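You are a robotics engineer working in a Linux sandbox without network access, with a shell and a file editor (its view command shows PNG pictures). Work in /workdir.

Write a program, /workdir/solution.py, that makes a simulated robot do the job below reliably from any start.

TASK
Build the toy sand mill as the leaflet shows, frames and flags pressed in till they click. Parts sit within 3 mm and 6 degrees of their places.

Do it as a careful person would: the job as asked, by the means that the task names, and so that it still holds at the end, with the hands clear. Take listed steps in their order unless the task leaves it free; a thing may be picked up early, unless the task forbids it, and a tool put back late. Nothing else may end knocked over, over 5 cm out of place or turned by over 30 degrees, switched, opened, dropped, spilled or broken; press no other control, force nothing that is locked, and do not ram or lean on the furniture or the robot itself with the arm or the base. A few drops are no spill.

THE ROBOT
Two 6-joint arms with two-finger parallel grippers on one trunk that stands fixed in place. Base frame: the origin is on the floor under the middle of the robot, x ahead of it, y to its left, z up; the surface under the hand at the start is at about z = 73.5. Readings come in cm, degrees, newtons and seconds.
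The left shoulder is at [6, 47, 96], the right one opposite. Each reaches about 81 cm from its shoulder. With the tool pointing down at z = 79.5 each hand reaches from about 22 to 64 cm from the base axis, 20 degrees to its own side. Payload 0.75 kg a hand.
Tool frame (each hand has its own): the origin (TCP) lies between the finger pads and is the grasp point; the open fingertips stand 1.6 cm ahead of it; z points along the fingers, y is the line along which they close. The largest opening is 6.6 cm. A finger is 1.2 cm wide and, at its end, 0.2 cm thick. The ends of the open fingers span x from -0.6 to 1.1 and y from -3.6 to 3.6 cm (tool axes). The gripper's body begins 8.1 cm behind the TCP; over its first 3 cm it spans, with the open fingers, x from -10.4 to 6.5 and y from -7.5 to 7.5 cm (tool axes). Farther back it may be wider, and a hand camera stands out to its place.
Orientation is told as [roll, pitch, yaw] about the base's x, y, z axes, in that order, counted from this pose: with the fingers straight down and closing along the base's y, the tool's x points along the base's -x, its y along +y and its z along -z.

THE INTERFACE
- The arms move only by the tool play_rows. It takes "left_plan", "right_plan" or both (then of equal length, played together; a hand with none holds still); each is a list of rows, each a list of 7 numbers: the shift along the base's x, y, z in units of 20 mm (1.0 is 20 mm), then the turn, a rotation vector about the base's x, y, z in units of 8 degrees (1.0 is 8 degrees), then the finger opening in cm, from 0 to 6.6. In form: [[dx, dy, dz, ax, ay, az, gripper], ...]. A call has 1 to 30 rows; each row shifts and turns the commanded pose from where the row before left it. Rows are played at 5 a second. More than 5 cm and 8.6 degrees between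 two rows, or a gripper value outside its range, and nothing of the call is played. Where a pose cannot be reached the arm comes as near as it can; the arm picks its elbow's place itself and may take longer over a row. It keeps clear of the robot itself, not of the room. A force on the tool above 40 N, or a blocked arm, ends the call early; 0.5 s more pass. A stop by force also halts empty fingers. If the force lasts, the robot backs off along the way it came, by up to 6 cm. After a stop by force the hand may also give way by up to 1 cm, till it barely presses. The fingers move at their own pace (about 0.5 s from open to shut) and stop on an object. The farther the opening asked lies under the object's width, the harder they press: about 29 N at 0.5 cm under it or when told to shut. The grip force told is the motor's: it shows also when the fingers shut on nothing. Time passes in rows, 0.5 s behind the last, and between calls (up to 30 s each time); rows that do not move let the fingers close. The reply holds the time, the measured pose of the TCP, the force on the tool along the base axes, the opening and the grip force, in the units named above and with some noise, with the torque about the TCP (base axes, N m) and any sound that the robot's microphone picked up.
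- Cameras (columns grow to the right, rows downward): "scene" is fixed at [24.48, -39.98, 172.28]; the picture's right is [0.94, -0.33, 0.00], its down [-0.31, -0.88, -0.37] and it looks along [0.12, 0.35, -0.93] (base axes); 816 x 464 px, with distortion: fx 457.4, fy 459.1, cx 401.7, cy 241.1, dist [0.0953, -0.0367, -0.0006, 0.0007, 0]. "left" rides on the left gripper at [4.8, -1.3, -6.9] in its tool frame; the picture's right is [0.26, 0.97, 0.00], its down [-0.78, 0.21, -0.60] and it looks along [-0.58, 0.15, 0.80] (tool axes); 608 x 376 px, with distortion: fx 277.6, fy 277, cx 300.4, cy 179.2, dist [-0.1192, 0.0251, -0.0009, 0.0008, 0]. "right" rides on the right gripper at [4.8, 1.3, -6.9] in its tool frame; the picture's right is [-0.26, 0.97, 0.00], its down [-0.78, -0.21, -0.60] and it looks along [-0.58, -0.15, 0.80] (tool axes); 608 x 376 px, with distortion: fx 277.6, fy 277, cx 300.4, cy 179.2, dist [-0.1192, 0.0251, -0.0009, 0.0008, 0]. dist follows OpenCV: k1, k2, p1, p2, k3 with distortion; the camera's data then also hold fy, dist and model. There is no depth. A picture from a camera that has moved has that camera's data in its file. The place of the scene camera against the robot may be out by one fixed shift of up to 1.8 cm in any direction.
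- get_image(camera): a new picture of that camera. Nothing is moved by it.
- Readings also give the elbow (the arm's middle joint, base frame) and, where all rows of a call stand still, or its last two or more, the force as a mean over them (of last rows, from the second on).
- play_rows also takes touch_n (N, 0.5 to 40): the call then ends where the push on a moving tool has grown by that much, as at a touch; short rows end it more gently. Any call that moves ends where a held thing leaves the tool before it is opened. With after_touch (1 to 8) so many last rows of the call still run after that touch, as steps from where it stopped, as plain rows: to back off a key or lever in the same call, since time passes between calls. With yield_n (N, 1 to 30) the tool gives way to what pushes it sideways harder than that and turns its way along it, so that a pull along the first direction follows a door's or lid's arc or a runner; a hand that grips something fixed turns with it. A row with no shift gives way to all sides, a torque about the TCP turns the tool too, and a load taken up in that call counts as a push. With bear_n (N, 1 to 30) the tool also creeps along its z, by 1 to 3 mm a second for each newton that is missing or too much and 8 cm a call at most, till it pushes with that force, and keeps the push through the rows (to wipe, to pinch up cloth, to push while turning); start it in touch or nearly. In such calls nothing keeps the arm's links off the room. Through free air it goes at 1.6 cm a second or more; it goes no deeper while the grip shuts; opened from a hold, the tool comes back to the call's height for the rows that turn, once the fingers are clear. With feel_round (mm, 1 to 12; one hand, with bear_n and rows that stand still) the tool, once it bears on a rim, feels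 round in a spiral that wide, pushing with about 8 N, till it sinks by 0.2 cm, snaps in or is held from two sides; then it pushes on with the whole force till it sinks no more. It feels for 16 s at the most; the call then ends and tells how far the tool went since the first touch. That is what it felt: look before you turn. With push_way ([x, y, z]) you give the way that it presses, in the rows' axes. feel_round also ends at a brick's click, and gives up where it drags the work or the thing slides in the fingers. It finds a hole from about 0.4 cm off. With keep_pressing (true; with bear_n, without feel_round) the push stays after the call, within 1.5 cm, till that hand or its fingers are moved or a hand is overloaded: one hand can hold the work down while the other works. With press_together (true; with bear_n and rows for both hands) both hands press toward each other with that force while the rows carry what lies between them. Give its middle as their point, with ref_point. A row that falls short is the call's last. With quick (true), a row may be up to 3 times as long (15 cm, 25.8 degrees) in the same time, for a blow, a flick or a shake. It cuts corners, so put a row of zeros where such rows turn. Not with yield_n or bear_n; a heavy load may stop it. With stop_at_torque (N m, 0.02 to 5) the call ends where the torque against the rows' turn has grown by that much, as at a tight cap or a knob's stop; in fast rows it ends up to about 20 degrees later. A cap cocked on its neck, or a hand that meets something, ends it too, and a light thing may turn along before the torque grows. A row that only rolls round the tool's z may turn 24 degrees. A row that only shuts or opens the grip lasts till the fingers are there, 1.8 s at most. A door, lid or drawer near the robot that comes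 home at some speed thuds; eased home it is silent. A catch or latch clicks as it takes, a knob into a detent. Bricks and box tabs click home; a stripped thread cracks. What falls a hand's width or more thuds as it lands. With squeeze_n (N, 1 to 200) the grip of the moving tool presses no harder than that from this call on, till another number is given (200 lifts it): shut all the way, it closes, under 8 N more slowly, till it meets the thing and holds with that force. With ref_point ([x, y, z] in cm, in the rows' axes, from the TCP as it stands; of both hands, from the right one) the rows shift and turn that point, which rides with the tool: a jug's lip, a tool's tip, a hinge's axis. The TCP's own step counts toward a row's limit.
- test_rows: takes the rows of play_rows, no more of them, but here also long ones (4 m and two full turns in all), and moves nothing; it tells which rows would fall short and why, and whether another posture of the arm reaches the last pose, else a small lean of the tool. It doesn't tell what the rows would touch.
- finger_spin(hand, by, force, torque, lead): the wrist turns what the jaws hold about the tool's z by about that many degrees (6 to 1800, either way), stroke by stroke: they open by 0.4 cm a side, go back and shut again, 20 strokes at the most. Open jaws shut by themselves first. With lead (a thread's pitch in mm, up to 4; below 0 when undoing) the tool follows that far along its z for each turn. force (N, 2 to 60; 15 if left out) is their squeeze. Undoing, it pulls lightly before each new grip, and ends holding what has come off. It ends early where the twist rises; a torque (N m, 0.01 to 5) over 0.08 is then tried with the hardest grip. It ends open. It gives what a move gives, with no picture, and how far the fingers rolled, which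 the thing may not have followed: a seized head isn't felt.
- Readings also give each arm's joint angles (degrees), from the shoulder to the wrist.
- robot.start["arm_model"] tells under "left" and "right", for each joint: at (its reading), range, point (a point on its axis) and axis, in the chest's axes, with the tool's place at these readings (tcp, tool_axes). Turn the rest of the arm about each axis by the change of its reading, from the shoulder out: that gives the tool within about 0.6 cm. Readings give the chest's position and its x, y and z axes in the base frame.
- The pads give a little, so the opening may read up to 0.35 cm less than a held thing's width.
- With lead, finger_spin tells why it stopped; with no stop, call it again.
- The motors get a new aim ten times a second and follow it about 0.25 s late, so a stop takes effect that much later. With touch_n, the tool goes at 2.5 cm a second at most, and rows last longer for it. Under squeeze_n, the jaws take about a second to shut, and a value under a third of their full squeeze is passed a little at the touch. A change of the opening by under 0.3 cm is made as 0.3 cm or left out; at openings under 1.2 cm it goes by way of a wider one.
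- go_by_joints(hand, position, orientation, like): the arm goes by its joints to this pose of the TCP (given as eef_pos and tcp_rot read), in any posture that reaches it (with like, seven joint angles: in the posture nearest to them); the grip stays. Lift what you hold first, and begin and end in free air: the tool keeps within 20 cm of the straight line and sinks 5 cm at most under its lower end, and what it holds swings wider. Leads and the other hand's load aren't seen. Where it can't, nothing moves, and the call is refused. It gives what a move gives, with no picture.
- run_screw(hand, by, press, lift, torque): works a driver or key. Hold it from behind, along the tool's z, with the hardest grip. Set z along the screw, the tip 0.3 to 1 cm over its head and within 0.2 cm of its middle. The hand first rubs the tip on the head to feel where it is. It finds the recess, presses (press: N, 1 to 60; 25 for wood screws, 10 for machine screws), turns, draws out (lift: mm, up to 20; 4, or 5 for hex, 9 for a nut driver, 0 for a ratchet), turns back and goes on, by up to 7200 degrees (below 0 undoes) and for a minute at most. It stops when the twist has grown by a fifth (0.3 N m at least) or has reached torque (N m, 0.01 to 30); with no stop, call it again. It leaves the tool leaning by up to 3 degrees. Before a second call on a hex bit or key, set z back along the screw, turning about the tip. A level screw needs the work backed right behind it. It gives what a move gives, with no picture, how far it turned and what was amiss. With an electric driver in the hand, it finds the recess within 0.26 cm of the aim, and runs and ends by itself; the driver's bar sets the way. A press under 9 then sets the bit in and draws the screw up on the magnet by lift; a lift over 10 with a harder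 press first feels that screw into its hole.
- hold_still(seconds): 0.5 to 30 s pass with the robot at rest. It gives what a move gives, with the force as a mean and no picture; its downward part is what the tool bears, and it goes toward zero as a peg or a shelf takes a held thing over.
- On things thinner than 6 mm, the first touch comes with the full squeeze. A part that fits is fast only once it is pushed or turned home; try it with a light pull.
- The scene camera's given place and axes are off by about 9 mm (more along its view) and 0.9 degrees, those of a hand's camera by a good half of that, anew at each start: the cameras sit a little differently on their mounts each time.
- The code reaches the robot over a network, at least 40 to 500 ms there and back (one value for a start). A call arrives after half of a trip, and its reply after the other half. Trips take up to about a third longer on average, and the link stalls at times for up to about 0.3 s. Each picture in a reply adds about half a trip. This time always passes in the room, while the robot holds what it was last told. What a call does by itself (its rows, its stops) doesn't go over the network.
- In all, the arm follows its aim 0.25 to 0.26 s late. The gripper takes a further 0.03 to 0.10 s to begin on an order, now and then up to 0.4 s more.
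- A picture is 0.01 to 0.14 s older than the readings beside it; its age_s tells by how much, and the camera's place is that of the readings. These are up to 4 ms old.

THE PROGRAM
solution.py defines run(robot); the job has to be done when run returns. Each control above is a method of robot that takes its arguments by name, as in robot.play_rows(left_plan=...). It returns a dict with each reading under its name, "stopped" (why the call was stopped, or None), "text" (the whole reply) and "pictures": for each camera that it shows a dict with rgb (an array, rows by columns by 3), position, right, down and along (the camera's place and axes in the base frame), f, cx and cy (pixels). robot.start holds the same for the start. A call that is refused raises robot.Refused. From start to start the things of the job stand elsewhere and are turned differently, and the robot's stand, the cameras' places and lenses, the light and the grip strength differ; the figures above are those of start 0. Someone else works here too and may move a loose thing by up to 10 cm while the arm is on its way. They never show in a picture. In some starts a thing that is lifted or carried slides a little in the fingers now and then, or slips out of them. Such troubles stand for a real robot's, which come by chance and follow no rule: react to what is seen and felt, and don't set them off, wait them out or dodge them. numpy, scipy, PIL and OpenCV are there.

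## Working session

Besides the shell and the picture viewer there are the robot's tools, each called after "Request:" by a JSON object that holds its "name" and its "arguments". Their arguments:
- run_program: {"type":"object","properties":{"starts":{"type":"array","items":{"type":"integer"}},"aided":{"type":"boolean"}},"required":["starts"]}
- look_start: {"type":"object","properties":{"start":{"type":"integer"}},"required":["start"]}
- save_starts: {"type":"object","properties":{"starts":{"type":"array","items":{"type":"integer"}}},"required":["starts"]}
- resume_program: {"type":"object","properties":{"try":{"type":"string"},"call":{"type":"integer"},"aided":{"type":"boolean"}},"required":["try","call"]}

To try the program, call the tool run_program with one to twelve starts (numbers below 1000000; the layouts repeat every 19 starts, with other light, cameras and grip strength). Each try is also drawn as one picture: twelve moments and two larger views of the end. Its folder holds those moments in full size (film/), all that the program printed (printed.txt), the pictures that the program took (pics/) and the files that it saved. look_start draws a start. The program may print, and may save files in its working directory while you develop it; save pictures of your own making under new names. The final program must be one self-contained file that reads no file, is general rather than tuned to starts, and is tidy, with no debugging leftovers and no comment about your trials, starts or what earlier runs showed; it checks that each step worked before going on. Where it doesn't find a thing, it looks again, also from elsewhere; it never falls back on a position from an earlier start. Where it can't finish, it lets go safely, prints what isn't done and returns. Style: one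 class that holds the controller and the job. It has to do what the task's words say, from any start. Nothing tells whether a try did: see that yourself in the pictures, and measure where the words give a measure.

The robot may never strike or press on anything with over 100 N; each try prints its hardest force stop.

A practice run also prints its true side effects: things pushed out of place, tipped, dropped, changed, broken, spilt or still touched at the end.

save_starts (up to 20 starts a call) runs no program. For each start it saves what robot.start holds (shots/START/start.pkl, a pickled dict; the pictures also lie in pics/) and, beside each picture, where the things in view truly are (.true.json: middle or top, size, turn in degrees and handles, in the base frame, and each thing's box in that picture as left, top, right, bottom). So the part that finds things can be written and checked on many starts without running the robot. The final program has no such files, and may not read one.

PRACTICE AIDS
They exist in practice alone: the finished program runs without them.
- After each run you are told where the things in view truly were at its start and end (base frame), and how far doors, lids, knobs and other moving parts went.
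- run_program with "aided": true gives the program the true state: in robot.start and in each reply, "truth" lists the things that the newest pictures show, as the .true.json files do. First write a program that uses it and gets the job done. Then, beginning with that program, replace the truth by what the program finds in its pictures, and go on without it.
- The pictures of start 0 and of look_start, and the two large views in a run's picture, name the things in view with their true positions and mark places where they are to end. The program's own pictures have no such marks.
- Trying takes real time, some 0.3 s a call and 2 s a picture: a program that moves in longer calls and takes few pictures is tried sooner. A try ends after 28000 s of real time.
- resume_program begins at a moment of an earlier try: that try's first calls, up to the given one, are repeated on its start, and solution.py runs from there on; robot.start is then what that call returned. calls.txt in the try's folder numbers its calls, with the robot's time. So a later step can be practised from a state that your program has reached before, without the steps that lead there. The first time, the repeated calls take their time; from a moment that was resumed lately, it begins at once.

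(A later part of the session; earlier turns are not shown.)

```bash
cd /workdir && cat src/g_robot*
```

```text
# --------------------------------------------------------------------------------- controller

ROW = np.array([2.0, 2, 2, 8, 8, 8])                        # One unit of each number of a row.
SPRING = np.array([200.0, 246, 170, 90, 90, 60])            # Each joint's stiffness in N m per radian.
SIGHT = {hand: unit(np.array([-0.45, -0.12 * side, 0.885])) for hand, side in SIDE.items()}   # Between the fingers.

# Where the left hand looks to see its half of the table, and how it is turned: x, y, yaw, tilt.
SURVEY = (43, 22, 0, -5), (47, -2, -60, 8), (42, 20, -100, -5), (38, 38, -10, -10), (55, 27, 0, 0), (42, 30, 70, 0)
MIDDLE = -4.0       # The y of the line between the two halves.
SLACK, LEAST_SLACK = 1.2, 0.7       # How much wider than a part the fingers open.
HANDS_APART = 4.5   # The room that the two hands leave between them.
HOVER = 0.08        # How high over its seat a part is centred.
PLAY = 0.12         # How far a part can be shifted on what it sits on.
# How far beside its place a part is aimed, try after try, and which way, counted from that to the shoulder.
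AIMS = (0.03, 0), (0.1, 0), (0.03, 0), (0.14, 70), (0.14, -70), (0.17, 0), (0.1, 180)
TRIES = 9           # How often a part is taken up at most.


class MillBuilder:
    """Drives the two arms and builds the mill with them."""

    def __init__(self, robot):
        self.robot, self.mishaps = robot, (RuntimeError, ValueError, cv2.error, robot.Refused)
        self.arms = {hand: self.new_arm(hand) for hand in SIDE}
        self.things, self.basin, self.boards = [], None, []
        self.snaps = self.pops = 0      # How often a part was heard to snap in, and to pop out again.
        self.bad_poses = []     # Where the hands were when something went wrong with the part in work.
        self.take_in(robot.start)

    # ------------------------------------------------------------------------------ readings

    @staticmethod
    def told_tool(reply, hand):
        rotation = Rotation.from_euler("xyz", reply[hand + "_tcp_rot"], degrees=True).as_matrix()
        return pose(reply[hand + "_eef_pos"], rotation @ DOWN)

    @staticmethod
    def told_camera(picture):
        axes = np.array([picture["right"], picture["down"], picture["along"]]).T
        return pose(picture["position"], Rotation.from_matrix(axes).as_matrix())

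    def new_arm(self, hand):
        """An arm's state.  `bias` is what its true joint angles have more than the readings."""
        tool, picture = self.told_tool(self.robot.start, hand), self.robot.start["pictures"][hand]
        mount = inv(tool) @ self.told_camera(picture)
        return SimpleNamespace(
            hand=hand, command=tool, opening=WIDEST, bias=np.zeros(6),
            told_mount=mount, mount=mount, white=white_of(picture["rgb"]))

    def set_joints(self, arm, told):
        arm.q = inverse(arm.hand, told) + arm.bias
        arm.pose = forward(arm.hand, arm.q)

    def take_in(self, reply):
        self.reply = reply
        heard = " ".join(line for line in reply["text"].split("\n") if line.startswith("heard"))
        self.snaps += heard.count("snap") + heard.count("click")
        self.pops += heard.count("pop")
        for hand, arm in self.arms.items():
            self.set_joints(arm, self.told_tool(reply, hand))
            arm.width = reply[hand + "_width"]

    def look(self, arm, picture=None):
        """A view from this arm's camera."""
        picture = picture or self.robot.get_image(camera=arm.hand)["pictures"][arm.hand]
        self.set_joints(arm, self.told_camera(picture) @ inv(arm.told_mount))
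        view = make_view(picture, arm.white, arm.pose @ arm.mount)
        view.arm, view.readings = arm, arm.q - arm.bias
        add_hands(view, arm.hand, {hand: each.pose for hand, each in self.arms.items()},
                  {hand: each.width for hand, each in self.arms.items()})
        return view

    # -------------------------------------------------------------------------------- motion

    @staticmethod
    def command_for(arm, q, way=0.0):
        """The pose to ask for so that the joints, which move the given way, end at these angles."""
        return forward(arm.hand, np.clip(q - arm.bias - lag(q - arm.bias, way), *JOINT_RANGE))

    def play(self, arm, commands):
        """Plays a list of commanded poses, one a row."""
        rows = []
        for command in commands:
            step = offset(arm.command, command)
            count = int(max(norm(step[:3]) / 4.9, norm(step[3:]) / 8.5)) + 1
            rows += [[*(step / count / ROW).tolist(), float(arm.opening)]] * count
            arm.command = command
        for first in range(0, len(rows), 30):
            self.take_in(self.robot.play_rows(**{arm.hand + "_plan": rows[first:first + 30]}))
            why = self.reply["stopped"] or "out of reach" in self.reply["text"] and "out of reach"
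            if why:
                self.reset_command(arm)
                raise RuntimeError(f"the {arm.hand} arm stopped short: {why}")

    def reset_command(self, arm):
        """Commands an arm to stay where it is, so that its command is known again."""
        arm.command = self.command_for(arm, arm.q)
        angles = Rotation.from_matrix(arm.command[:3, :3] @ DOWN).as_euler("xyz", degrees=True)
        with suppress(self.robot.Refused):
            self.take_in(self.robot.go_by_joints(
                hand=arm.hand, position=arm.command[:3, 3].tolist(), orientation=angles.tolist(),
                like=self.reply[arm.hand + "_joint angles"]))

    def glide(self, arm, stops, step, rest=0):
        """Moves the joints through these stops, `step` cm a row, and lets them rest for some rows."""
        path = joint_path(arm.hand, [arm.q, *stops], step)
        commands = [self.command_for(arm, b, b - a) for a, b in zip([arm.q] * 2 + path, path)]
        self.play(arm, commands + commands[-1:] * rest)

    def set_fingers(self, arm, opening):
        arm.opening = min(opening, WIDEST)
        self.play(arm, [arm.command] * 2)

    # ---------------------------------------------------------------------- finding things

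    def fit_mount(self, arm, picture):
        """Finds where the camera truly sits on the hand, from the outlines of the fingers."""
        view = self.look(arm, picture)
        view.pose, view.unsure, view.screens = arm.mount, 0 * view.unsure, []
        fingers = SimpleNamespace(mesh=finger_mesh(arm.width, (3.4, 0)), colour="black", core=None)
        loosen(view, 0.5, 0.4)
        fit([view], [thing(fingers, pose())], (30, 20, 12, 7, 5, 3, 2, 2))
        arm.mount = view.pose

    @staticmethod
    def aimed(arm, point, yaw, tilt, distance):
        """The tool pose from which the camera sees a point between the fingers."""
        return pose(point, attitude(yaw, tilt)) @ pose(-arm.mount[:3, 3] - distance * SIGHT[arm.hand])

    def survey_poses(self, arm):
        side = SIDE[arm.hand]
        return [self.aimed(arm, (x, MIDDLE - side * (y - MIDDLE), TABLE), -side * yaw, tilt, 39)
                for x, y, yaw, tilt in SURVEY]

    def calibrate(self, views):
        """Finds the errors of the joints' readings, from the boards and the basin, which lie still and level."""
        (near, right), (far, left) = TABLE_TOP
        regions = {"basin": TABLE_TOP, "frame board": ((near, MIDDLE), (far, left)),
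                   "wheel board": ((near, right), (far, MIDDLE))}
        finds = [(view, search([view], KINDS[name], [], region)) for view in views for name, region in regions.items()]
        finds = [(view, find) for view, find in finds if find and find.merit > 0.3]
        if {find.kind.name for _, find in finds} != set(regions):
            raise RuntimeError("the basin and the two boards were not all found")
        sightings = [(view, list(regions).index(find.kind.name), inv(view.pose) @ find.pose,
                      np.linalg.cholesky(np.linalg.inv(4 * find.spread + np.diag([0.02] * 3 + [0.09] * 3))).T)
                     for view, find in finds]

        def unpack(numbers):
            return (dict(zip(SIDE, numbers[:12].reshape(2, 6))),
                    [pose((x, y, TABLE), turn(yaw * Z)) for x, y, yaw in numbers[12:].reshape(3, 3)])

        def errors(numbers):
            biases, places = unpack(numbers)
            result = [numbers[:12] / 2.5]
            for view, index, relative, weight in sightings:
                seen = forward(view.arm.hand, view.readings + biases[view.arm.hand]) @ view.arm.mount @ relative
                result.append(weight @ offset(nearest_twin(KINDS["basin"], seen, places[index]), places[index]))
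            return np.concatenate(result)

        best = [max((find for _, find in finds if find.kind.name == name), key=lambda find: find.merit)
                for name in regions]
        numbers = np.r_[np.zeros(12), np.ravel([(*find.pose[:2, 3], heading(find.pose[:, 0])) for find in best])]
        for loss in ("soft_l1", "cauchy"):
            numbers = least_squares(errors, numbers, loss=loss, f_scale=2.0, max_nfev=25).x
        biases, places = unpack(numbers)
        for hand, arm in self.arms.items():
            arm.bias = biases[hand]
        for view in views:
            view.pose = forward(view.arm.hand, view.readings + view.arm.bias) @ view.arm.mount
        self.things = [thing(KINDS[name], place) for name, place in zip(regions, places)]
        self.basin, *self.boards = self.things
        self.take_in(self.reply)

    def survey(self):
        """Looks the table over with both hands and finds every part."""
        views = []
        for hand, arm in self.arms.items():
            self.fit_mount(arm, self.robot.start["pictures"][hand])
            views.append(self.look(arm, self.robot.start["pictures"][hand]))
            self.reset_command(arm)
        for hand, arm in self.arms.items():
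            self.park(self.arms[OTHER[hand]])
            for tool in self.survey_poses(arm):
                self.travel(arm, tool)
                views.append(self.look(arm))
        self.calibrate(views)
        self.read_label(views)
        for name, _, _ in LEAFLET:
            for _ in range(1 + KINDS[name].clicks):
                part = search(views[2:], KINDS[name], self.things)
                if convincing(part):
                    self.things.append(part)

    def read_label(self, views):
        """Turns the basin's axes so that its label, which is not blue, is at -y."""
        strip = np.linspace((-2.5, -4.2, 0.4), (2.5, -4.2, 0.4), 12)
        yellow = np.zeros(2)
        for view in views:
            pixels = pixels_of(view, apply(self.basin.pose, [strip, strip * (1, -1, 1)]))
            colours = sample(view.image, pixels)
            yellow += (in_picture(view, pixels) & (colours[..., 0] - colours[..., 2] > 0.12)).sum(1)
        if yellow[1] > yellow[0]:
            self.basin.pose = self.basin.pose @ self.basin.kind.twins[1]

    def others(self, part):
        return [each for each in self.things if each is not part]

    def group(self, base):
        """A base and all that is set into it."""
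        return [each for each in self.things if base is each or base is each.base]

    def vantage(self, arm, point, yaw, distance):
        """A free pose from which the hand sees a point from above, turned about as asked, or None."""
        tree, options = self.obstacles(), []
        for more, tilt, farther in product(range(-180, 180, 15), (-10, 0, 12, 25), (0, 2, 4, 9, 15)):
            tool = self.aimed(arm, point, yaw + more, tilt, distance + farther)
            q = posture(arm.hand, tool)
            if q is not None and tool[2, 3] > TABLE + 12.5:
                options.append((strain(q) + abs(more) / 40 + abs(tilt) / 15 + farther / 4, q, tool))
        options.sort(key=lambda option: option[0])
        return next((tool for _, q, tool in options if self.room(arm_balls(arm.hand, q, WIDEST), tree) > 2), None)

    def find(self, its_kind, near=None, known=None):
        """Looks for a part that is none of the known things: around a point first, then all over the table."""
        arms = [arm for arm in self.arms.values() if not self.load_of(arm)]
        stops = [(arm, tool) for arm in arms for tool in self.survey_poses(arm)]
        if near is not None:
            arms.sort(key=lambda arm: norm(near - SHOULDER[arm.hand]))
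            point = np.r_[near[:2], TABLE + 1]
            stops[:0] = [(arm, self.vantage(arm, point, heading(point - SHOULDER[arm.hand]) + more, 34))
                         for arm in arms for more in (0, 70, -70)]
        views, tree = [], self.obstacles()
        for arm, tool in stops:
            if tool is None or self.room(arm_balls(arm.hand, inverse(arm.hand, tool), WIDEST), tree) < 1:
                continue
            arm.opening = WIDEST
            self.travel(arm, tool)
            views = views[-2:] + [self.look(arm)]
            part = search(views, its_kind, known or self.things) if len(views) > 1 else None
            if convincing(part):
                return part
        raise RuntimeError(f"no {its_kind.name} was found")

    def find_again(self, part):
        """Looks for a part, or for the basin with all that is in it, that is not where it was."""
        known = [each for each in self.others(part) if each.base is not part]
        found = self.find(part.kind, middle_of(part), known)
        part.pose, part.base, part.lost = nearest_twin(part.kind, found.pose, place_of(part)), None, False
        if part is not self.basin:
            arm = min(self.arms.values(), key=lambda each: norm(middle_of(part) - SHOULDER[each.hand]))
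            yaw = heading(middle_of(part) - SHOULDER[arm.hand]) + (0, 60, -60)[len(self.bad_poses) % 3]
            vantage = self.vantage(arm, middle_of(part), yaw, 19)
            if vantage is not None:
                self.spot(arm, part, vantage)

    @staticmethod
    def lose(part, why):
        attach(part, None)
        part.lost = True
        raise RuntimeError(f"the {part.kind.name} {why}")

    # ------------------------------------------------------------------------ keeping clear

    def load_of(self, arm):
        return next((part for part in self.things if part.base is arm), None)

    def middle(self):
        return np.mean([board.pose[:3, 3] for board in self.boards], 0)

    def near_edge(self):
        """The x from which on there is surely table under a part."""
        return self.middle()[0] - BOARD_HALF[0] + 1.5

    def obstacles(self, without=None, extra=()):
        """Points of all that stands on the table and on the boards, ready to be asked for the nearest."""
        standing = [each for each in self.others(without) if not (each.base and each.base.hand)]
        points = np.vstack([0 * Z] + [apply(place_of(each), each.kind.cloud) for each in (*standing, *extra)])
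        return cKDTree(points[np.abs(points[:, 2] - floor_under(self.boards, points) + 0.4) > 0.65], balanced_tree=False)

    def room(self, balls, tree):
        """The room that a hand has beyond what it needs.  The fingertips may touch the floor."""
< truncated lines 282-544 >
...y side if they nearly are.  A hand that has little room leans just as planned.
        """
        tool = nearest_twin(part.kind, part.pose, planned @ inv(hold.tool)) @ hold.tool
        tips, closing = tool @ pose(FINGERTIP * Z), tool[:3, 1]
        if planned[2, 2] > -0.75 or not hold.final:
            tips[:3, :3] = turn((heading(closing) - heading(planned[:, 1])) * Z) @ planned[:3, :3]
        elif abs(closing[2]) < 0.35:
            tips = moved(tips, vector=swing(closing, closing * (1, 1, 0)))
        return tips @ pose(-FINGERTIP * Z)

    def opening_for(self, arm, q, part):
        """How far the fingers open around a part at these joint angles: less where there is little room."""
        wide, narrow = np.clip(arm.hold.width + np.array([SLACK, LEAST_SLACK]), (2.2, 0), WIDEST)
        rooms = [self.room(arm_balls(arm.hand, q, width), self.obstacles(part)) for width in (wide, narrow)]
        return wide if rooms[0] > min(0.1, rooms[1] - 0.1) else narrow

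    def pick(self, part, goal):
        """Takes a part up.  Returns the arm and the site that the grip was chosen for."""
        in_mill = part.base is self.basin
        attach(part, None)
        arm, tool, site, view = self.come_near(part, goal)
        hold, tip = arm.hold, FINGERTIP * Z
        arm.opening = min(hold.width + 3, WIDEST)
        self.travel(arm, raised(arm.hand, self.grasp(part, hold, tool) @ pose(-2.2 * Z), 2.6))
        refine(part, [view, self.look(arm)], self.others(part))
        if part.last_score < 0.28:
            self.lose(part, "is no longer where it was")
        tool = self.grasp(part, hold, tool)
        if overstretched(inverse(arm.hand, tool)):
            raise RuntimeError(f"the {part.kind.name} is too far off for this grip")
        arm.opening = self.opening_for(arm, inverse(arm.hand, tool), part)
        self.settle(arm, raised(arm.hand, tool, 3.4 if part.kind.name.endswith("frame") else 2.2), tip, 0.25)
        for height in (1.3, 0.6, 0, 0):
            error = self.nudge(arm, moved(tool, height * Z), tip)
            if error[2] < -0.7:
                self.lift(arm, 2.5 * Z)
                self.lose(part, "is in the way of the fingers")
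            if not height and norm(error[:3]) < 0.13:
                break
        self.set_fingers(arm, arm.hold.width + 0.3)
        arm.opening = 0.0
        self.play(arm, [self.command_for(arm, arm.q)] * 3)
        if not self.holding(arm):
            self.lose(part, "was not caught by the fingers")
        attach(part, arm)
        self.square_up(arm)
        if not in_mill:
            part.origin = place_of(part)
        axis = place_of(part)[:3, 2]
        up = axis if axis[2] > 0.98 and part.kind.axis is not X else Z
        self.lift(arm, (part.kind.entry + (0.3 if in_mill else 1.5)) * up)
        if not self.holding(arm):
            self.lose(part, "slipped out of the fingers")
        fit_held(part, self.look(arm))
        return arm, site

    def square_up(self, arm):
        part = self.load_of(arm)
        if part and arm.hold.width == PENNANT:
            part.pose = squared(part.pose, Y)

    @staticmethod
    def holding(arm):
        return arm.opening == 0 and abs(arm.width - arm.hold.width) < 0.42 and arm.width > 0.02

    # ------------------------------------------------------------------------------- placing

    def post_helper(self, worker, part, tools):
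        """Takes the other hand to where it sees the work from the side.  Returns it, or None if it has no room."""
        helper, tree, options = self.arms[OTHER[worker.hand]], self.obstacles(), []
        joints = [worker.q] + [inverse(worker.hand, tool) for tool in (*tools, moved(tools[0], 4.5 * Z))]
        busy = np.vstack([arm_balls(worker.hand, q, worker.width) for q in joints])
        place = tools[0] @ part.pose
        own = heading(place[:3, 3] - (tools[0] @ worker.mount)[:3, 3])
        for yaw, tilt, distance in product(range(0, 360, 15), (20, 30, 40), (21, 25, 29, 34)):
            tool = self.aimed(helper, place[:3, 3], yaw, tilt, distance)
            q = posture(helper.hand, tool)
            if q is not None:
                cost = strain(q) + 2 * np.cos(np.radians(yaw - own)) ** 2 + distance / 5 - tilt / 20
                options.append((cost + norm(q - helper.q) / 150, q, tool))
        helper.opening = WIDEST
        for _, q, tool in sorted(options, key=lambda option: option[0]):
            balls = arm_balls(helper.hand, q, WIDEST)
            if gap_between(balls, busy) > HANDS_APART and self.room(balls, tree) > 2 and self.route(helper, tool)[1]:
                with suppress(RuntimeError):
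                    self.travel(helper, tool)
                return helper
        return None

    def sight(self, arm, helper, part, base):
        """Fits a part, and the base with all that is in it, to a view from each hand."""
        views = [self.look(each) for each in (helper, arm) if each]
        fit_site(views, base, [each for each in self.group(base) if each is not part], part)
        if part.base is arm and part.score < 0.45:
            fit_held(part, views[-1])
        self.square_up(arm)
        if base is self.basin and max(base.score, views[-1].score) < 0.3:
            self.lose(base, "is not where it was")

    def place(self, arm, part, site):
        """Sets the held part into a site, presses it home, lets go and looks whether it sits."""
        its_kind, base, way = part.kind, site.base, self.way_in(part, site, arm.hand)
        grip_now = SimpleNamespace(tool=inv(part.pose), width=arm.hold.width, cost=0.0)
        found = self.holds(part, self.site_pose(site), {arm.hand: way[:-1]}, LEAST_SLACK, [grip_now], -0.7)
        if not found:
            raise RuntimeError(f"the {its_kind.name} sits in the fingers so that it cannot be put in")
        wanted = found[arm.hand, id(grip_now)].tool @ part.pose

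        def tool_at(shift):
            return moved(nearest_twin(its_kind, self.site_pose(site), wanted), shift) @ inv(part.pose)

        click = its_kind.clicks and base is self.basin
        if norm(offset(place_of(part), wanted)[:2]) < 1.2:
            way = way[[-1, -1]]
        self.travel(arm, tool_at(way[0]))
        helper = base and self.post_helper(arm, part, [tool_at(0 * Z), tool_at(way[1])])
        back = unit((SHOULDER[arm.hand] - wanted[:3, 3]) * (1, 1, 0))
        for aside in (size * turn(by * Z) @ back for size, by in AIMS):
            for shift in way[1:]:
                if base:
                    self.sight(arm, helper, part, base)
                self.settle(arm, tool_at(shift + aside), foot_of(part), 0.3, 3 if norm(shift[:2]) > 1 else 1)
            home = tool_at(aside)
            if self.lower(arm, part, home) and (not click or self.press(arm, part, home)) or not base:
                break
            self.lift(arm, (tool_at(way[-1])[2, 3] - arm.pose[2, 3]) * Z)
            self.nudge(arm, tool_at(way[1]), 0 * Z)
        else:
            raise RuntimeError(f"the {its_kind.name} does not go in")
        if base is self.basin and not click:
            self.sight(arm, helper, part, base)
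            inward = ((base.pose @ site.pose)[:3, 3] - self.site_pose(site)[:3, 3]) * (1, 1, 0)
            self.settle(arm, tool_at(min(norm(inward), PLAY) * unit(inward) + HOVER * Z), foot_of(part), 0.06, 5)
        attach(part, base)
        self.set_fingers(arm, self.opening_for(arm, arm.q, part))
        self.draw_back(arm)
        if click:
            part.pose = nearest_twin(its_kind, site.pose, part.pose)
        if base:
            self.sight(arm, helper, part, base)

    def lower(self, arm, part, home):
        """Lowers the held part till the tool is all but home.  Says whether nothing was in the way.

        A step that falls short is tried again a little harder, since it may only be the joints that stick.
        """
        top, foot = part.kind.entry + 0.3, foot_of(part)
        self.settle(arm, moved(home, top * Z), foot, 0.075, 6)
        for level in np.linspace(top, HOVER, int(top / 0.5) + 2)[1:]:
            error = self.nudge(arm, moved(home, level * Z), foot)[:3]
            beyond = np.clip(0.7 * error, -0.25, 0.25)
            if error[2] < -0.38 and self.nudge(arm, moved(home, level * Z + beyond), foot)[2] < beyond[2] - 0.38:
                return False
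        return True

    def press(self, arm, part, home):
        """Presses the held part down, harder and harder, till it clicks and all under it is fast.

        Says whether it clicked.  Where the mill gives way to one side, the push leans back to the other.
        """
        snaps, point, side = self.snaps, apply(arm.pose, foot_of(part)), 0 * Z
        q = inverse(arm.hand, moved(arm.pose, min(apply(home, foot_of(part))[2] - point[2], 0) * Z))
        self.push(arm, q, point, -4 * Z)
        start = apply(arm.pose, foot_of(part))
        for force in range(7, 20, 2):
            if self.snaps == snaps or self.missing_clicks() >= 0:
                self.push(arm, q, point, side - force * Z)
                side = np.clip(side - 15 * (apply(arm.pose, foot_of(part)) - start), -3, 3) * (1, 1, 0)
        self.push(arm, arm.q, point, 0 * Z)
        return self.snaps > snaps

    def missing_clicks(self):
        """How many of the frames and flags in the mill are not fast, by what was heard."""
        return sum(each.kind.clicks and each.seat is not None for each in self.things) - self.snaps + self.pops

    def draw_back(self, arm):
        """Takes the open fingers off the work, the way that has the most room."""
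        tree, its_balls = self.obstacles(), self.other_arm(arm)

        def room_along(way):
            joints = [inverse(arm.hand, moved(arm.pose, way * distance)) for distance in (1, 2, 3, 4.5)]
            balls = [arm_balls(arm.hand, q, arm.width) for q in joints]
            rooms = [min(self.room(each, tree), gap_between(each, its_balls) / 8, 0.5) for each in balls]
            return sum(rooms) - 9 * sum(map(overstretched, joints))

        self.lift(arm, 4.5 * max((-arm.pose[:3, 2], Z, unit(Z - arm.pose[:3, 2])), key=room_along))

    # ------------------------------------------------------------------------------- the job

    def free_hands(self):
        """After a mishap: a part that is still held goes back where it came from, and shut fingers open."""
        for arm in self.arms.values():
            part = self.load_of(arm)
            if part and self.holding(arm):
                with suppress(RuntimeError):
                    self.place(arm, part, self.site(part.origin))
            if part and self.holding(arm):
                tool = part.origin @ inv(part.pose)
                self.travel(arm, raised(arm.hand, tool, part.kind.entry + 1.5))
                self.lift(arm, offset(arm.pose, tool)[:3] + 0.4 * Z)
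            if arm.opening == 0:
                if part:
                    attach(part, None)
                    part.lost = True
                self.set_fingers(arm, max(arm.width, arm.hold.width) + SLACK)
                self.draw_back(arm)

    def bring(self, part, goal):
        """Gets a part into a site, by way of stopovers if it has to, and anew after a mishap."""
        self.bad_poses = []
        for count in range(TRIES):
            try:
                self.free_hands()
                for each in (self.basin, part):
                    if each.lost:
                        self.find_again(each)
                arm, site = self.pick(part, goal)
                self.place(arm, part, site)
                if site is goal and self.sits(part, goal, 0.24 + 0.04 * count):
                    return
            except self.mishaps as mishap:
                self.bad_poses += [arm.pose for arm in self.arms.values()]
                self.report(mishap)
        raise RuntimeError(f"the {part.kind.name} did not get to its place")

    def sits(self, part, site, limit):
        """Whether a part that was let go in the mill is seen in its place.  A wheel has more play, along its axle."""
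        if site.base is not self.basin or part.kind.clicks:
            return True
        shift, rotation = misfit(part.kind, part.pose, site.pose)
        return shift < limit + 0.1 * (part.kind.axis is X) and rotation < 5

    @staticmethod
    def report(mishap):
        print(f"Trying again: {mishap}.")

    def set_basin(self):
        """Step 1: stands the basin on a free spot between the boards, where both hands reach it."""
        tree, rim = self.obstacles(self.basin), thinned(self.basin.kind.cloud, 1.0)
        nearest = max(35, self.near_edge())

        def merit(place):
            points, (x, y) = apply(place, rim), place[:2, 3]
            room = min(tree.query(points)[0].min(), *(off_board(board, points).min() for board in self.boards))
            return 3 * min(room, 1.3) + min(room, 2.5) - 0.2 * abs(y - MIDDLE) - 0.3 * x

        places = [pose((nearest + x, MIDDLE + y, TABLE), turn(-45 * Z))
                  for x in range(8) for y in np.arange(-12, 12, 0.5)]
        self.bring(self.basin, self.site(max(places, key=merit)))

    def steps(self):
        """The leaflet's further steps, as a kind, a place in the basin and what it sits on."""
        away = np.sign(self.basin.pose[:3, 0] @ (self.basin.pose[:3, 3] - SHOULDER["left"]))
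        for name, height, support in LEAFLET:
            first = SPAN * (1 if name == "flag" else away)
            for x in (first, -first) if KINDS[name].clicks else (0,):
                yield KINDS[name], pose((x, 0, height)), support

    def do_step(self, its_kind, seat, support):
        if not any(each.kind is its_kind and each.seat is None for each in self.things):
            self.things.append(self.find(its_kind))
        part = next(each for each in self.things if each.kind is its_kind and each.seat is None)
        supports = [each for each in self.things if each.kind.name == support and each.seat is not None]
        self.bring(part, self.site(seat, self.basin, supports))
        part.seat, part.pose = seat, nearest_twin(its_kind, part.pose, seat)

    def build(self):
        """Does the job and ends with the hands clear.  If a step fails for good, it says what is left."""
        left = ["basin"] + [name for name, _, _ in LEAFLET for _ in range(1 + KINDS[name].clicks)]
        try:
            self.survey()
            self.set_basin()
            left.pop(0)
            for step in self.steps():
                self.do_step(*step)
                left.pop(0)
        except self.mishaps as why:
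            print(f"Stopped: {why}.  Not in place: {', '.join(left)}.")
        if self.missing_clicks() > 0:
            print("Not done: a frame or a flag has popped loose again.")
        with suppress(*self.mishaps):
            self.free_hands()
        for arm in self.arms.values():
            with suppress(*self.mishaps):
                self.park(arm)


def run(robot):
    MillBuilder(robot).build()
```

```bash
cd /workdir && sed -n 275,550p src/g_robot.py
```

```text
        """Points of all that stands on the table and on the boards, ready to be asked for the nearest."""
        standing = [each for each in self.others(without) if not (each.base and each.base.hand)]
        points = np.vstack([0 * Z] + [apply(place_of(each), each.kind.cloud) for each in (*standing, *extra)])
        return cKDTree(points[np.abs(points[:, 2] - floor_under(self.boards, points) + 0.4) > 0.65], balanced_tree=False)

    def room(self, balls, tree):
        """The room that a hand has beyond what it needs.  The fingertips may touch the floor."""
        centres, radius, need = balls[:, :3], balls[:, 3], balls[:, 4]
        beside = tree.query(centres, eps=0.1, distance_upper_bound=7.5)[0]
        if self.boards:
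            beside = np.minimum(beside, off_the_clutter(centres - self.middle()))
        return (np.minimum(beside, centres[:, 2] - floor_under(self.boards, centres) + 0.6) - radius - need).min()

    def other_arm(self, arm):
        other = self.arms[OTHER[arm.hand]]
        return arm_balls(other.hand, other.q, other.width)

    def route(self, arm, tool):
        """The lowest way to a pose over all that stands between: joint stops, and whether it is clear."""
        hand, tree, load = arm.hand, self.obstacles(), self.load_of(arm)
        its_balls, width = self.other_arm(arm), max(arm.width, arm.opening)
        points = load and apply(load.pose, thinned(load.kind.cloud, 1.2))
        end, best = inverse(hand, tool), None
        if overstretched(end):
            raise RuntimeError(f"the {hand} arm does not reach that far")
        for more in (None, 0, 3, 6, 10, 14, 19, 25):
            top = max(arm.pose[2, 3], tool[2, 3]) + (more or 0)
            stops = [inverse(hand, raised(hand, p, top - p[2, 3])) for p in (arm.pose, tool) if top > p[2, 3] + 0.5]
            stops = [np.clip(q, JOINT_LOW, JOINT_HIGH) for q in stops if more is not None] + [end]
            balls = [arm_balls(hand, q, width, points) for q in [arm.q] + joint_path(hand, [arm.q] + stops, 2.5)]
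            gaps = np.array([gap_between(each, its_balls) for each in balls])
            spare = np.array([self.room(each, tree) for each in balls])
            gone = np.cumsum([0] + [norm(b - a, axis=1).mean() for a, b in zip(balls, balls[1:])])
            need = np.minimum(np.minimum(spare[0] + 0.25 * gone, spare[-1] + 0.25 * (gone[-1] - gone)) - 0.5, 2.0)
            margin = min((spare - need).min(), (gaps.min() + 1 - min(HANDS_APART, gaps[0])) / 2)
            if margin > -0.1:
                return stops, True
            if not best or margin > best[0] + 0.1:
                best = margin, stops
        return best[1], False

    def travel(self, arm, tool):
        """Takes a hand to a pose in free air.  The other one, if it is empty, makes way where it has to."""
        stops, clear = self.route(arm, tool)
        other = self.arms[OTHER[arm.hand]]
        close = gap_between(arm_balls(arm.hand, arm.q, arm.width), self.other_arm(arm)) < HANDS_APART - 1.5
        if (close or not clear) and not self.load_of(other) and norm(offset(other.pose, self.parked(other))[:3]) > 3:
            with suppress(RuntimeError):
                self.glide(other, self.route(other, self.parked(other))[0], 3.0)
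            stops, _ = self.route(arm, tool)
        self.glide(arm, stops, 2.2 if self.load_of(arm) else 3.5)
        if norm(offset(arm.pose, tool)[:3]) > 0.35:
            self.reset_command(arm)

    @staticmethod
    def parked(arm):
        return pose((32, -38 * SIDE[arm.hand], 103), attitude(18 * SIDE[arm.hand]))

    def park(self, arm):
        self.travel(arm, self.parked(arm))

    # ---------------------------------------------------------------------------- fine moves

    def nudge(self, arm, tool, point):
        """One short step toward a pose, mainly for a point given in the tool's axes.  Returns what is left."""
        here, there = arm.pose @ pose(point), tool @ pose(point)
        weight = np.array([50, 50, 30, 3, 3, 4])
        slope = np.vstack([weight[:, None] * jacobian(arm.hand, arm.q, here[:3, 3]), 1.4 * np.eye(6)])
        limits = tuple(JOINT_RANGE + arm.bias + lag(arm.q, 0.0) - arm.q)
        way = lsq_linear(slope, np.r_[weight * offset(here, there), np.zeros(6)], limits, "bvls").x
        self.glide(arm, [arm.q + way], 0.7, 1)
        return offset(arm.pose @ pose(point), there)

    def settle(self, arm, tool, point, tolerance, tries=5):
        """Steps till the point is within the tolerance and the hand is straight.  If joints stick, aims beyond."""
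        beyond, last = 0 * Z, 0 * Z
        for _ in range(tries):
            error = self.nudge(arm, moved(tool, beyond), point)
            aside = (error[:3] - beyond) * (1, 1, 0)
            if norm(aside) < tolerance and abs(error[2]) < 0.25 and norm(error[3:]) < 1:
                break
            stuck = norm(aside - last) < 0.5 * norm(last)
            beyond, last = np.clip(beyond + 0.8 * aside, -0.25, 0.25) * stuck, aside

    def lift(self, arm, by, step=0.5):
        """Moves the hand straight from where it is."""
        count = int(norm(by) / 1.5) + 1
        stops = [inverse(arm.hand, moved(arm.pose, by * (k + 1) / count)) for k in range(count)]
        if any(map(overstretched, stops)):
            stops = [inverse(arm.hand, raised(arm.hand, arm.pose, by[2]))]
        self.glide(arm, stops, step)

    def push(self, arm, q, point, force, rows=3):
        """Winds up the soft joints so that, at these angles, a point presses with this force and no other."""
        slope = jacobian(arm.hand, q, point)[:3]
        wind = np.degrees(np.degrees(slope.T @ force) / 100 / SPRING)
        start, end = inverse(arm.hand, arm.command), inverse(arm.hand, self.command_for(arm, q + wind, wind))
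        self.play(arm, [forward(arm.hand, each) for each in np.linspace(start, end, rows + 1)[1:]])

    # ------------------------------------------------------------------------------ planning

    @staticmethod
    def site(its_pose, base=None, supports=()):
        """A place for a part, in the axes of its base."""
        return SimpleNamespace(pose=its_pose, base=base, supports=supports)

    @staticmethod
    def site_pose(site):
        """Where a site is now, following the parts on which it lies."""
        shifts = [offset(site.pose, each.pose @ inv(each.seat) @ site.pose).reshape(2, 3)
                  * [[1], [each.kind.axis is None]] for each in site.supports]
        return carrier_of(site) @ moved(site.pose, *np.mean(shifts or [np.zeros((2, 3))], 0))

    def way_in(self, part, site, hand):
        """The shifts from a site through which a hand brings a part: from above and from its own side.

        The funnel and the sieve come down beside the mill and go in level, under a pennant.
        """
        along, across = carrier_of(site)[:3, :2].T
        inward = unit((SHOULDER[hand] - self.site_pose(site)[:3, 3]) * (1, 1, 0))
        sideways = np.cross(Z, inward)
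        lead = 0.8 * inward + np.copysign(0.65, sideways @ along) * sideways
        way = [1.6 * lead + 2.2 * Z, 1.1 * lead + 0.9 * Z]
        if site.base is self.basin and part.kind.name in ("funnel", "sieve"):
            beside = along + np.copysign(3.2, across @ inward) * across
            way = [beside + 4.5 * Z, beside + 0.55 * Z, 0.55 * beside + 0.4 * Z]
        return np.array(way + [0.55 * lead + 0.38 * Z]) + part.kind.entry * Z

    def sunk(self, points, inset=-0.15):
        """How far the lowest of these points is under the floor."""
        return (floor_under(self.boards, points, inset) - points[:, 2]).max()

    def grounded(self, part):
        """The place of a loose part.  If it lies on its side, a small error of its height is taken out."""
        depth = self.sunk(apply(part.pose, part.kind.cloud), 0.5)
        return moved(part.pose, depth * Z) if abs(depth) < 0.7 and part.pose[2, 2] < 0.9 else part.pose

    def hold_option(self, hand, tool, width, way):
        """What a tool pose and its way cost the arm, with the joint angles along it."""
        if tool[2, 2] > -0.3 or abs(tool[2, 1]) > 0.65 or posture(hand, tool) is None:
            return np.inf, tool, ()
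        rise = max(self.sunk(apply(tool, fingertips(width))), 0)
        joints = [posture(hand, moved(tool, shift)) for shift in (rise * Z, *way)]
        lean, slope = 1 + tool[2, 2], tool[2, 1]
        cost = max(map(strain, joints)) + 2 * lean + 40 * max(lean - 0.42, 0) + 12 * slope ** 2 + 60 * slope ** 4
        cost += (6 * rise if rise < 0.4 else np.inf) + 1.5 * max(2.5 - off_the_body(moved(tool, way[0])), 0)
        cost += sum(4 * (norm(offset(tool, bad).reshape(2, 3), axis=1) < (8, 20)).all() for bad in self.bad_poses)
        return cost, tool, joints

    def holds(self, part, place, ways, slack, grips=None, least=-0.2):
        """The hands and grips that can hold a part in this place and along each hand's way, with cost and tool pose."""
        place = levelled(part.kind, place)
        tree, around, found = self.obstacles(part, [thing(part.kind, place)]), self.obstacles(part), {}
        hands = [hand for hand in ways if norm(place[:3, 3] - SHOULDER[hand]) < 82]
        twins = [pose()] if part is self.basin else part.kind.twins
        for hand, each in product(hands, grips or part.kind.grips):
            width, best = min(each.width + slack, WIDEST), np.inf
            options = [self.hold_option(hand, place @ twin @ each.tool, width, ways[hand]) for twin in twins]
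            for cost, tool, joints in sorted(options, key=lambda option: option[0]):
                if cost >= best:
                    break
                spare = self.room(arm_balls(hand, joints[0], width), tree)
                for q in joints[1:] if spare > least else ():
                    spare = min(spare, self.room(arm_balls(hand, q, each.width), around))
                cost += 14 * max(0.4 - spare, 0) ** 2
                if spare > least and cost < best:
                    best, found[hand, id(each)] = cost, SimpleNamespace(cost=cost + each.cost / 2, tool=tool, grip=each)
        return found

    def site_holds(self, part, site):
        """The same for a site and the way into it."""
        ways, in_mill = {hand: self.way_in(part, site, hand)[:-1] for hand in SIDE}, site.base is self.basin
        grips = [each for each in part.kind.grips if each.final or not in_mill]
        return self.holds(part, self.site_pose(site), ways, LEAST_SLACK if in_mill else SLACK, grips)

    @staticmethod
    def link(here, there):
        """The cheapest hold that two places have in common, and its cost."""
        return min(((here[key].cost + there[key].cost, key) for key in here if key in there), default=(np.inf, None))

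    def free_spots(self, part):
        """Level spots with room around them, the best first, each with the height of its floor."""
        spots = np.array([(x, y, TABLE + 2) for x in np.arange(max(self.near_edge(), 27), 51) for y in range(-56, 48)])
        room = np.min([self.obstacles(part).query(spots)[0], off_the_clutter(spots - self.middle()) - 6,
                       norm(spots[:, :2], axis=1) - 28], 0).clip(max=10)
        for board in self.boards:
            room[np.abs(off_board(board, spots)) < 0.5 * (part.kind.mesh.high - part.kind.mesh.low).max()] = 0
        shoulder = min(SHOULDER.values(), key=lambda each: norm(each - middle_of(part)))
        merit = room - 0.4 * np.maximum(np.abs(norm((spots - shoulder)[:, :2], axis=1) - 40) - 6, 0)
        merit -= 0.04 * norm(spots - middle_of(part), axis=1)
        for _ in range(4):
            spot = spots[merit.argmax()]
            merit[norm(spots - spot, axis=1) < 8] = -np.inf
            yield np.r_[spot[:2], floor_under(self.boards, spot[None])]

    def stopovers(self, part):
        """Batches of places where a part can be put down to be taken anew: in its stands, then on free spots."""
        its_kind, tree = part.kind, self.obstacles(part)
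        board, stands, yaws = {"flag": (1, FLAG_STANDS, range(0, 360, 45)), "funnel": (1, [FUNNEL_STAND], [0]),
                               "frame": (0, FRAME_STANDS, [90])}.get(its_kind.name.split()[-1], (0, (), ()))
        board = self.boards[board]
        yield [self.site(pose(stand, turn(yaw * Z)), board) for stand in stands for yaw in yaws
               if tree.query(apply(board.pose, stand + 1.5 * Z))[0] > 1.3]
        places = [place for rest, place in resting_poses(its_kind, 45) if rest or not stands]
        for spot in self.free_spots(part):
            yield [self.site(moved(place, spot - np.r_[apply(place, its_kind.mesh.middle)[:2], TABLE]))
                   for place in places]

    def plan(self, part, goal):
        """The next move of a part toward a site: the arm, the grip, the tool pose and where it goes first."""
        here = self.holds(part, self.grounded(part), dict.fromkeys(SIDE, [2.5 * Z]), SLACK)
        here = here or self.holds(part, self.grounded(part), dict.fromkeys(SIDE, [2.5 * Z]), LEAST_SLACK, least=-0.4)
        ends = [SimpleNamespace(site=goal, holds=self.site_holds(part, goal), cost=0.0)]

        def cheapest(start):
            return min(((self.link(start, end.holds)[0] + end.cost, k) for k, end in enumerate(ends)))

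        for batch in self.stopovers(part) if here and part is not self.basin else ():
            if cheapest(here)[0] < 14 + 10 * (len(ends) > 1):
                break
            stops = [SimpleNamespace(site=site, holds=self.site_holds(part, site), cost=np.inf) for site in batch]
            ends += stops
            for stop in ends[1:] * 2:
                stop.cost = min(stop.cost, cheapest(stop.holds)[0] + 4)
        cost, best = cheapest(here)
        if cost == np.inf:
            self.lose(part, "cannot be taken to its place from where it seems to lie")
        key = self.link(here, ends[best].holds)[1]
        return self.arms[key[0]], here[key].grip, here[key].tool, ends[best].site

    # ------------------------------------------------------------------------------- picking

    def spot(self, arm, part, tool):
        """Finds a loose part, where it was or nearby, with the hand at this pose close to it.  Returns the view."""
        arm.opening = WIDEST
        self.travel(arm, tool)
        view, others, middle = self.look(arm), self.others(part), middle_of(part)
        shift = shift_to_fit(view, [part], middle, 1.2)
        finds = [thing(part.kind, moved(part.pose, shift)) for _ in range(2)]
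        for find, reaches in zip(finds, ((10, 6, 4, 3, 2), (4, 4, 3, 2))):
            refine(find, [view], others, reaches)
        best = max(finds, key=likelihood)
        rival = search([view], part.kind, others, middle[:2] + [[-12], [12]])
        if rival and likelihood(rival) > 1.25 * likelihood(best):
            best = rival
        if best.merit < 0.28:
            self.lose(part, "is not where it was")
        part.pose = nearest_twin(part.kind, best.pose, part.pose)
        return view

    def come_near(self, part, goal):
        """Plans a move and looks at the part from close by, anew if that shows it elsewhere."""
        for limit in (8, 14, 20):
            arm, hold, tool, site = self.plan(part, goal)
            planned, middle, yaw = part.pose, middle_of(part), heading(tool[:, 1]) - 90
            yaw += np.copysign(30, wrap(heading(middle - SHOULDER[arm.hand]) - yaw))
            vantage = self.vantage(arm, middle, yaw, 19)
            view = self.spot(arm, part, raised(arm.hand, tool, 10) if vantage is None else vantage)
            if posture(arm.hand, self.grasp(part, hold, tool)) is None:
                self.bad_poses.append(tool)
            elif (misfit(part.kind, part.pose, planned) < (2, limit)).all():
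                arm.hold = hold
                return arm, tool, site, view
        return self.lose(part, "looks different each time")

    @staticmethod
    def grasp(part, hold, planned):
        """The tool pose for a grip that is most like the planned one.

        The fingers are set side by side if they nearly are.  A hand that has little room leans just as planned.
        """
        tool = nearest_twin(part.kind, part.pose, planned @ inv(hold.tool)) @ hold.tool
        tips, closing = tool @ pose(FINGERTIP * Z), tool[:3, 1]
        if planned[2, 2] > -0.75 or not hold.final:
            tips[:3, :3] = turn((heading(closing) - heading(planned[:, 1])) * Z) @ planned[:3, :3]
        elif abs(closing[2]) < 0.35:
```

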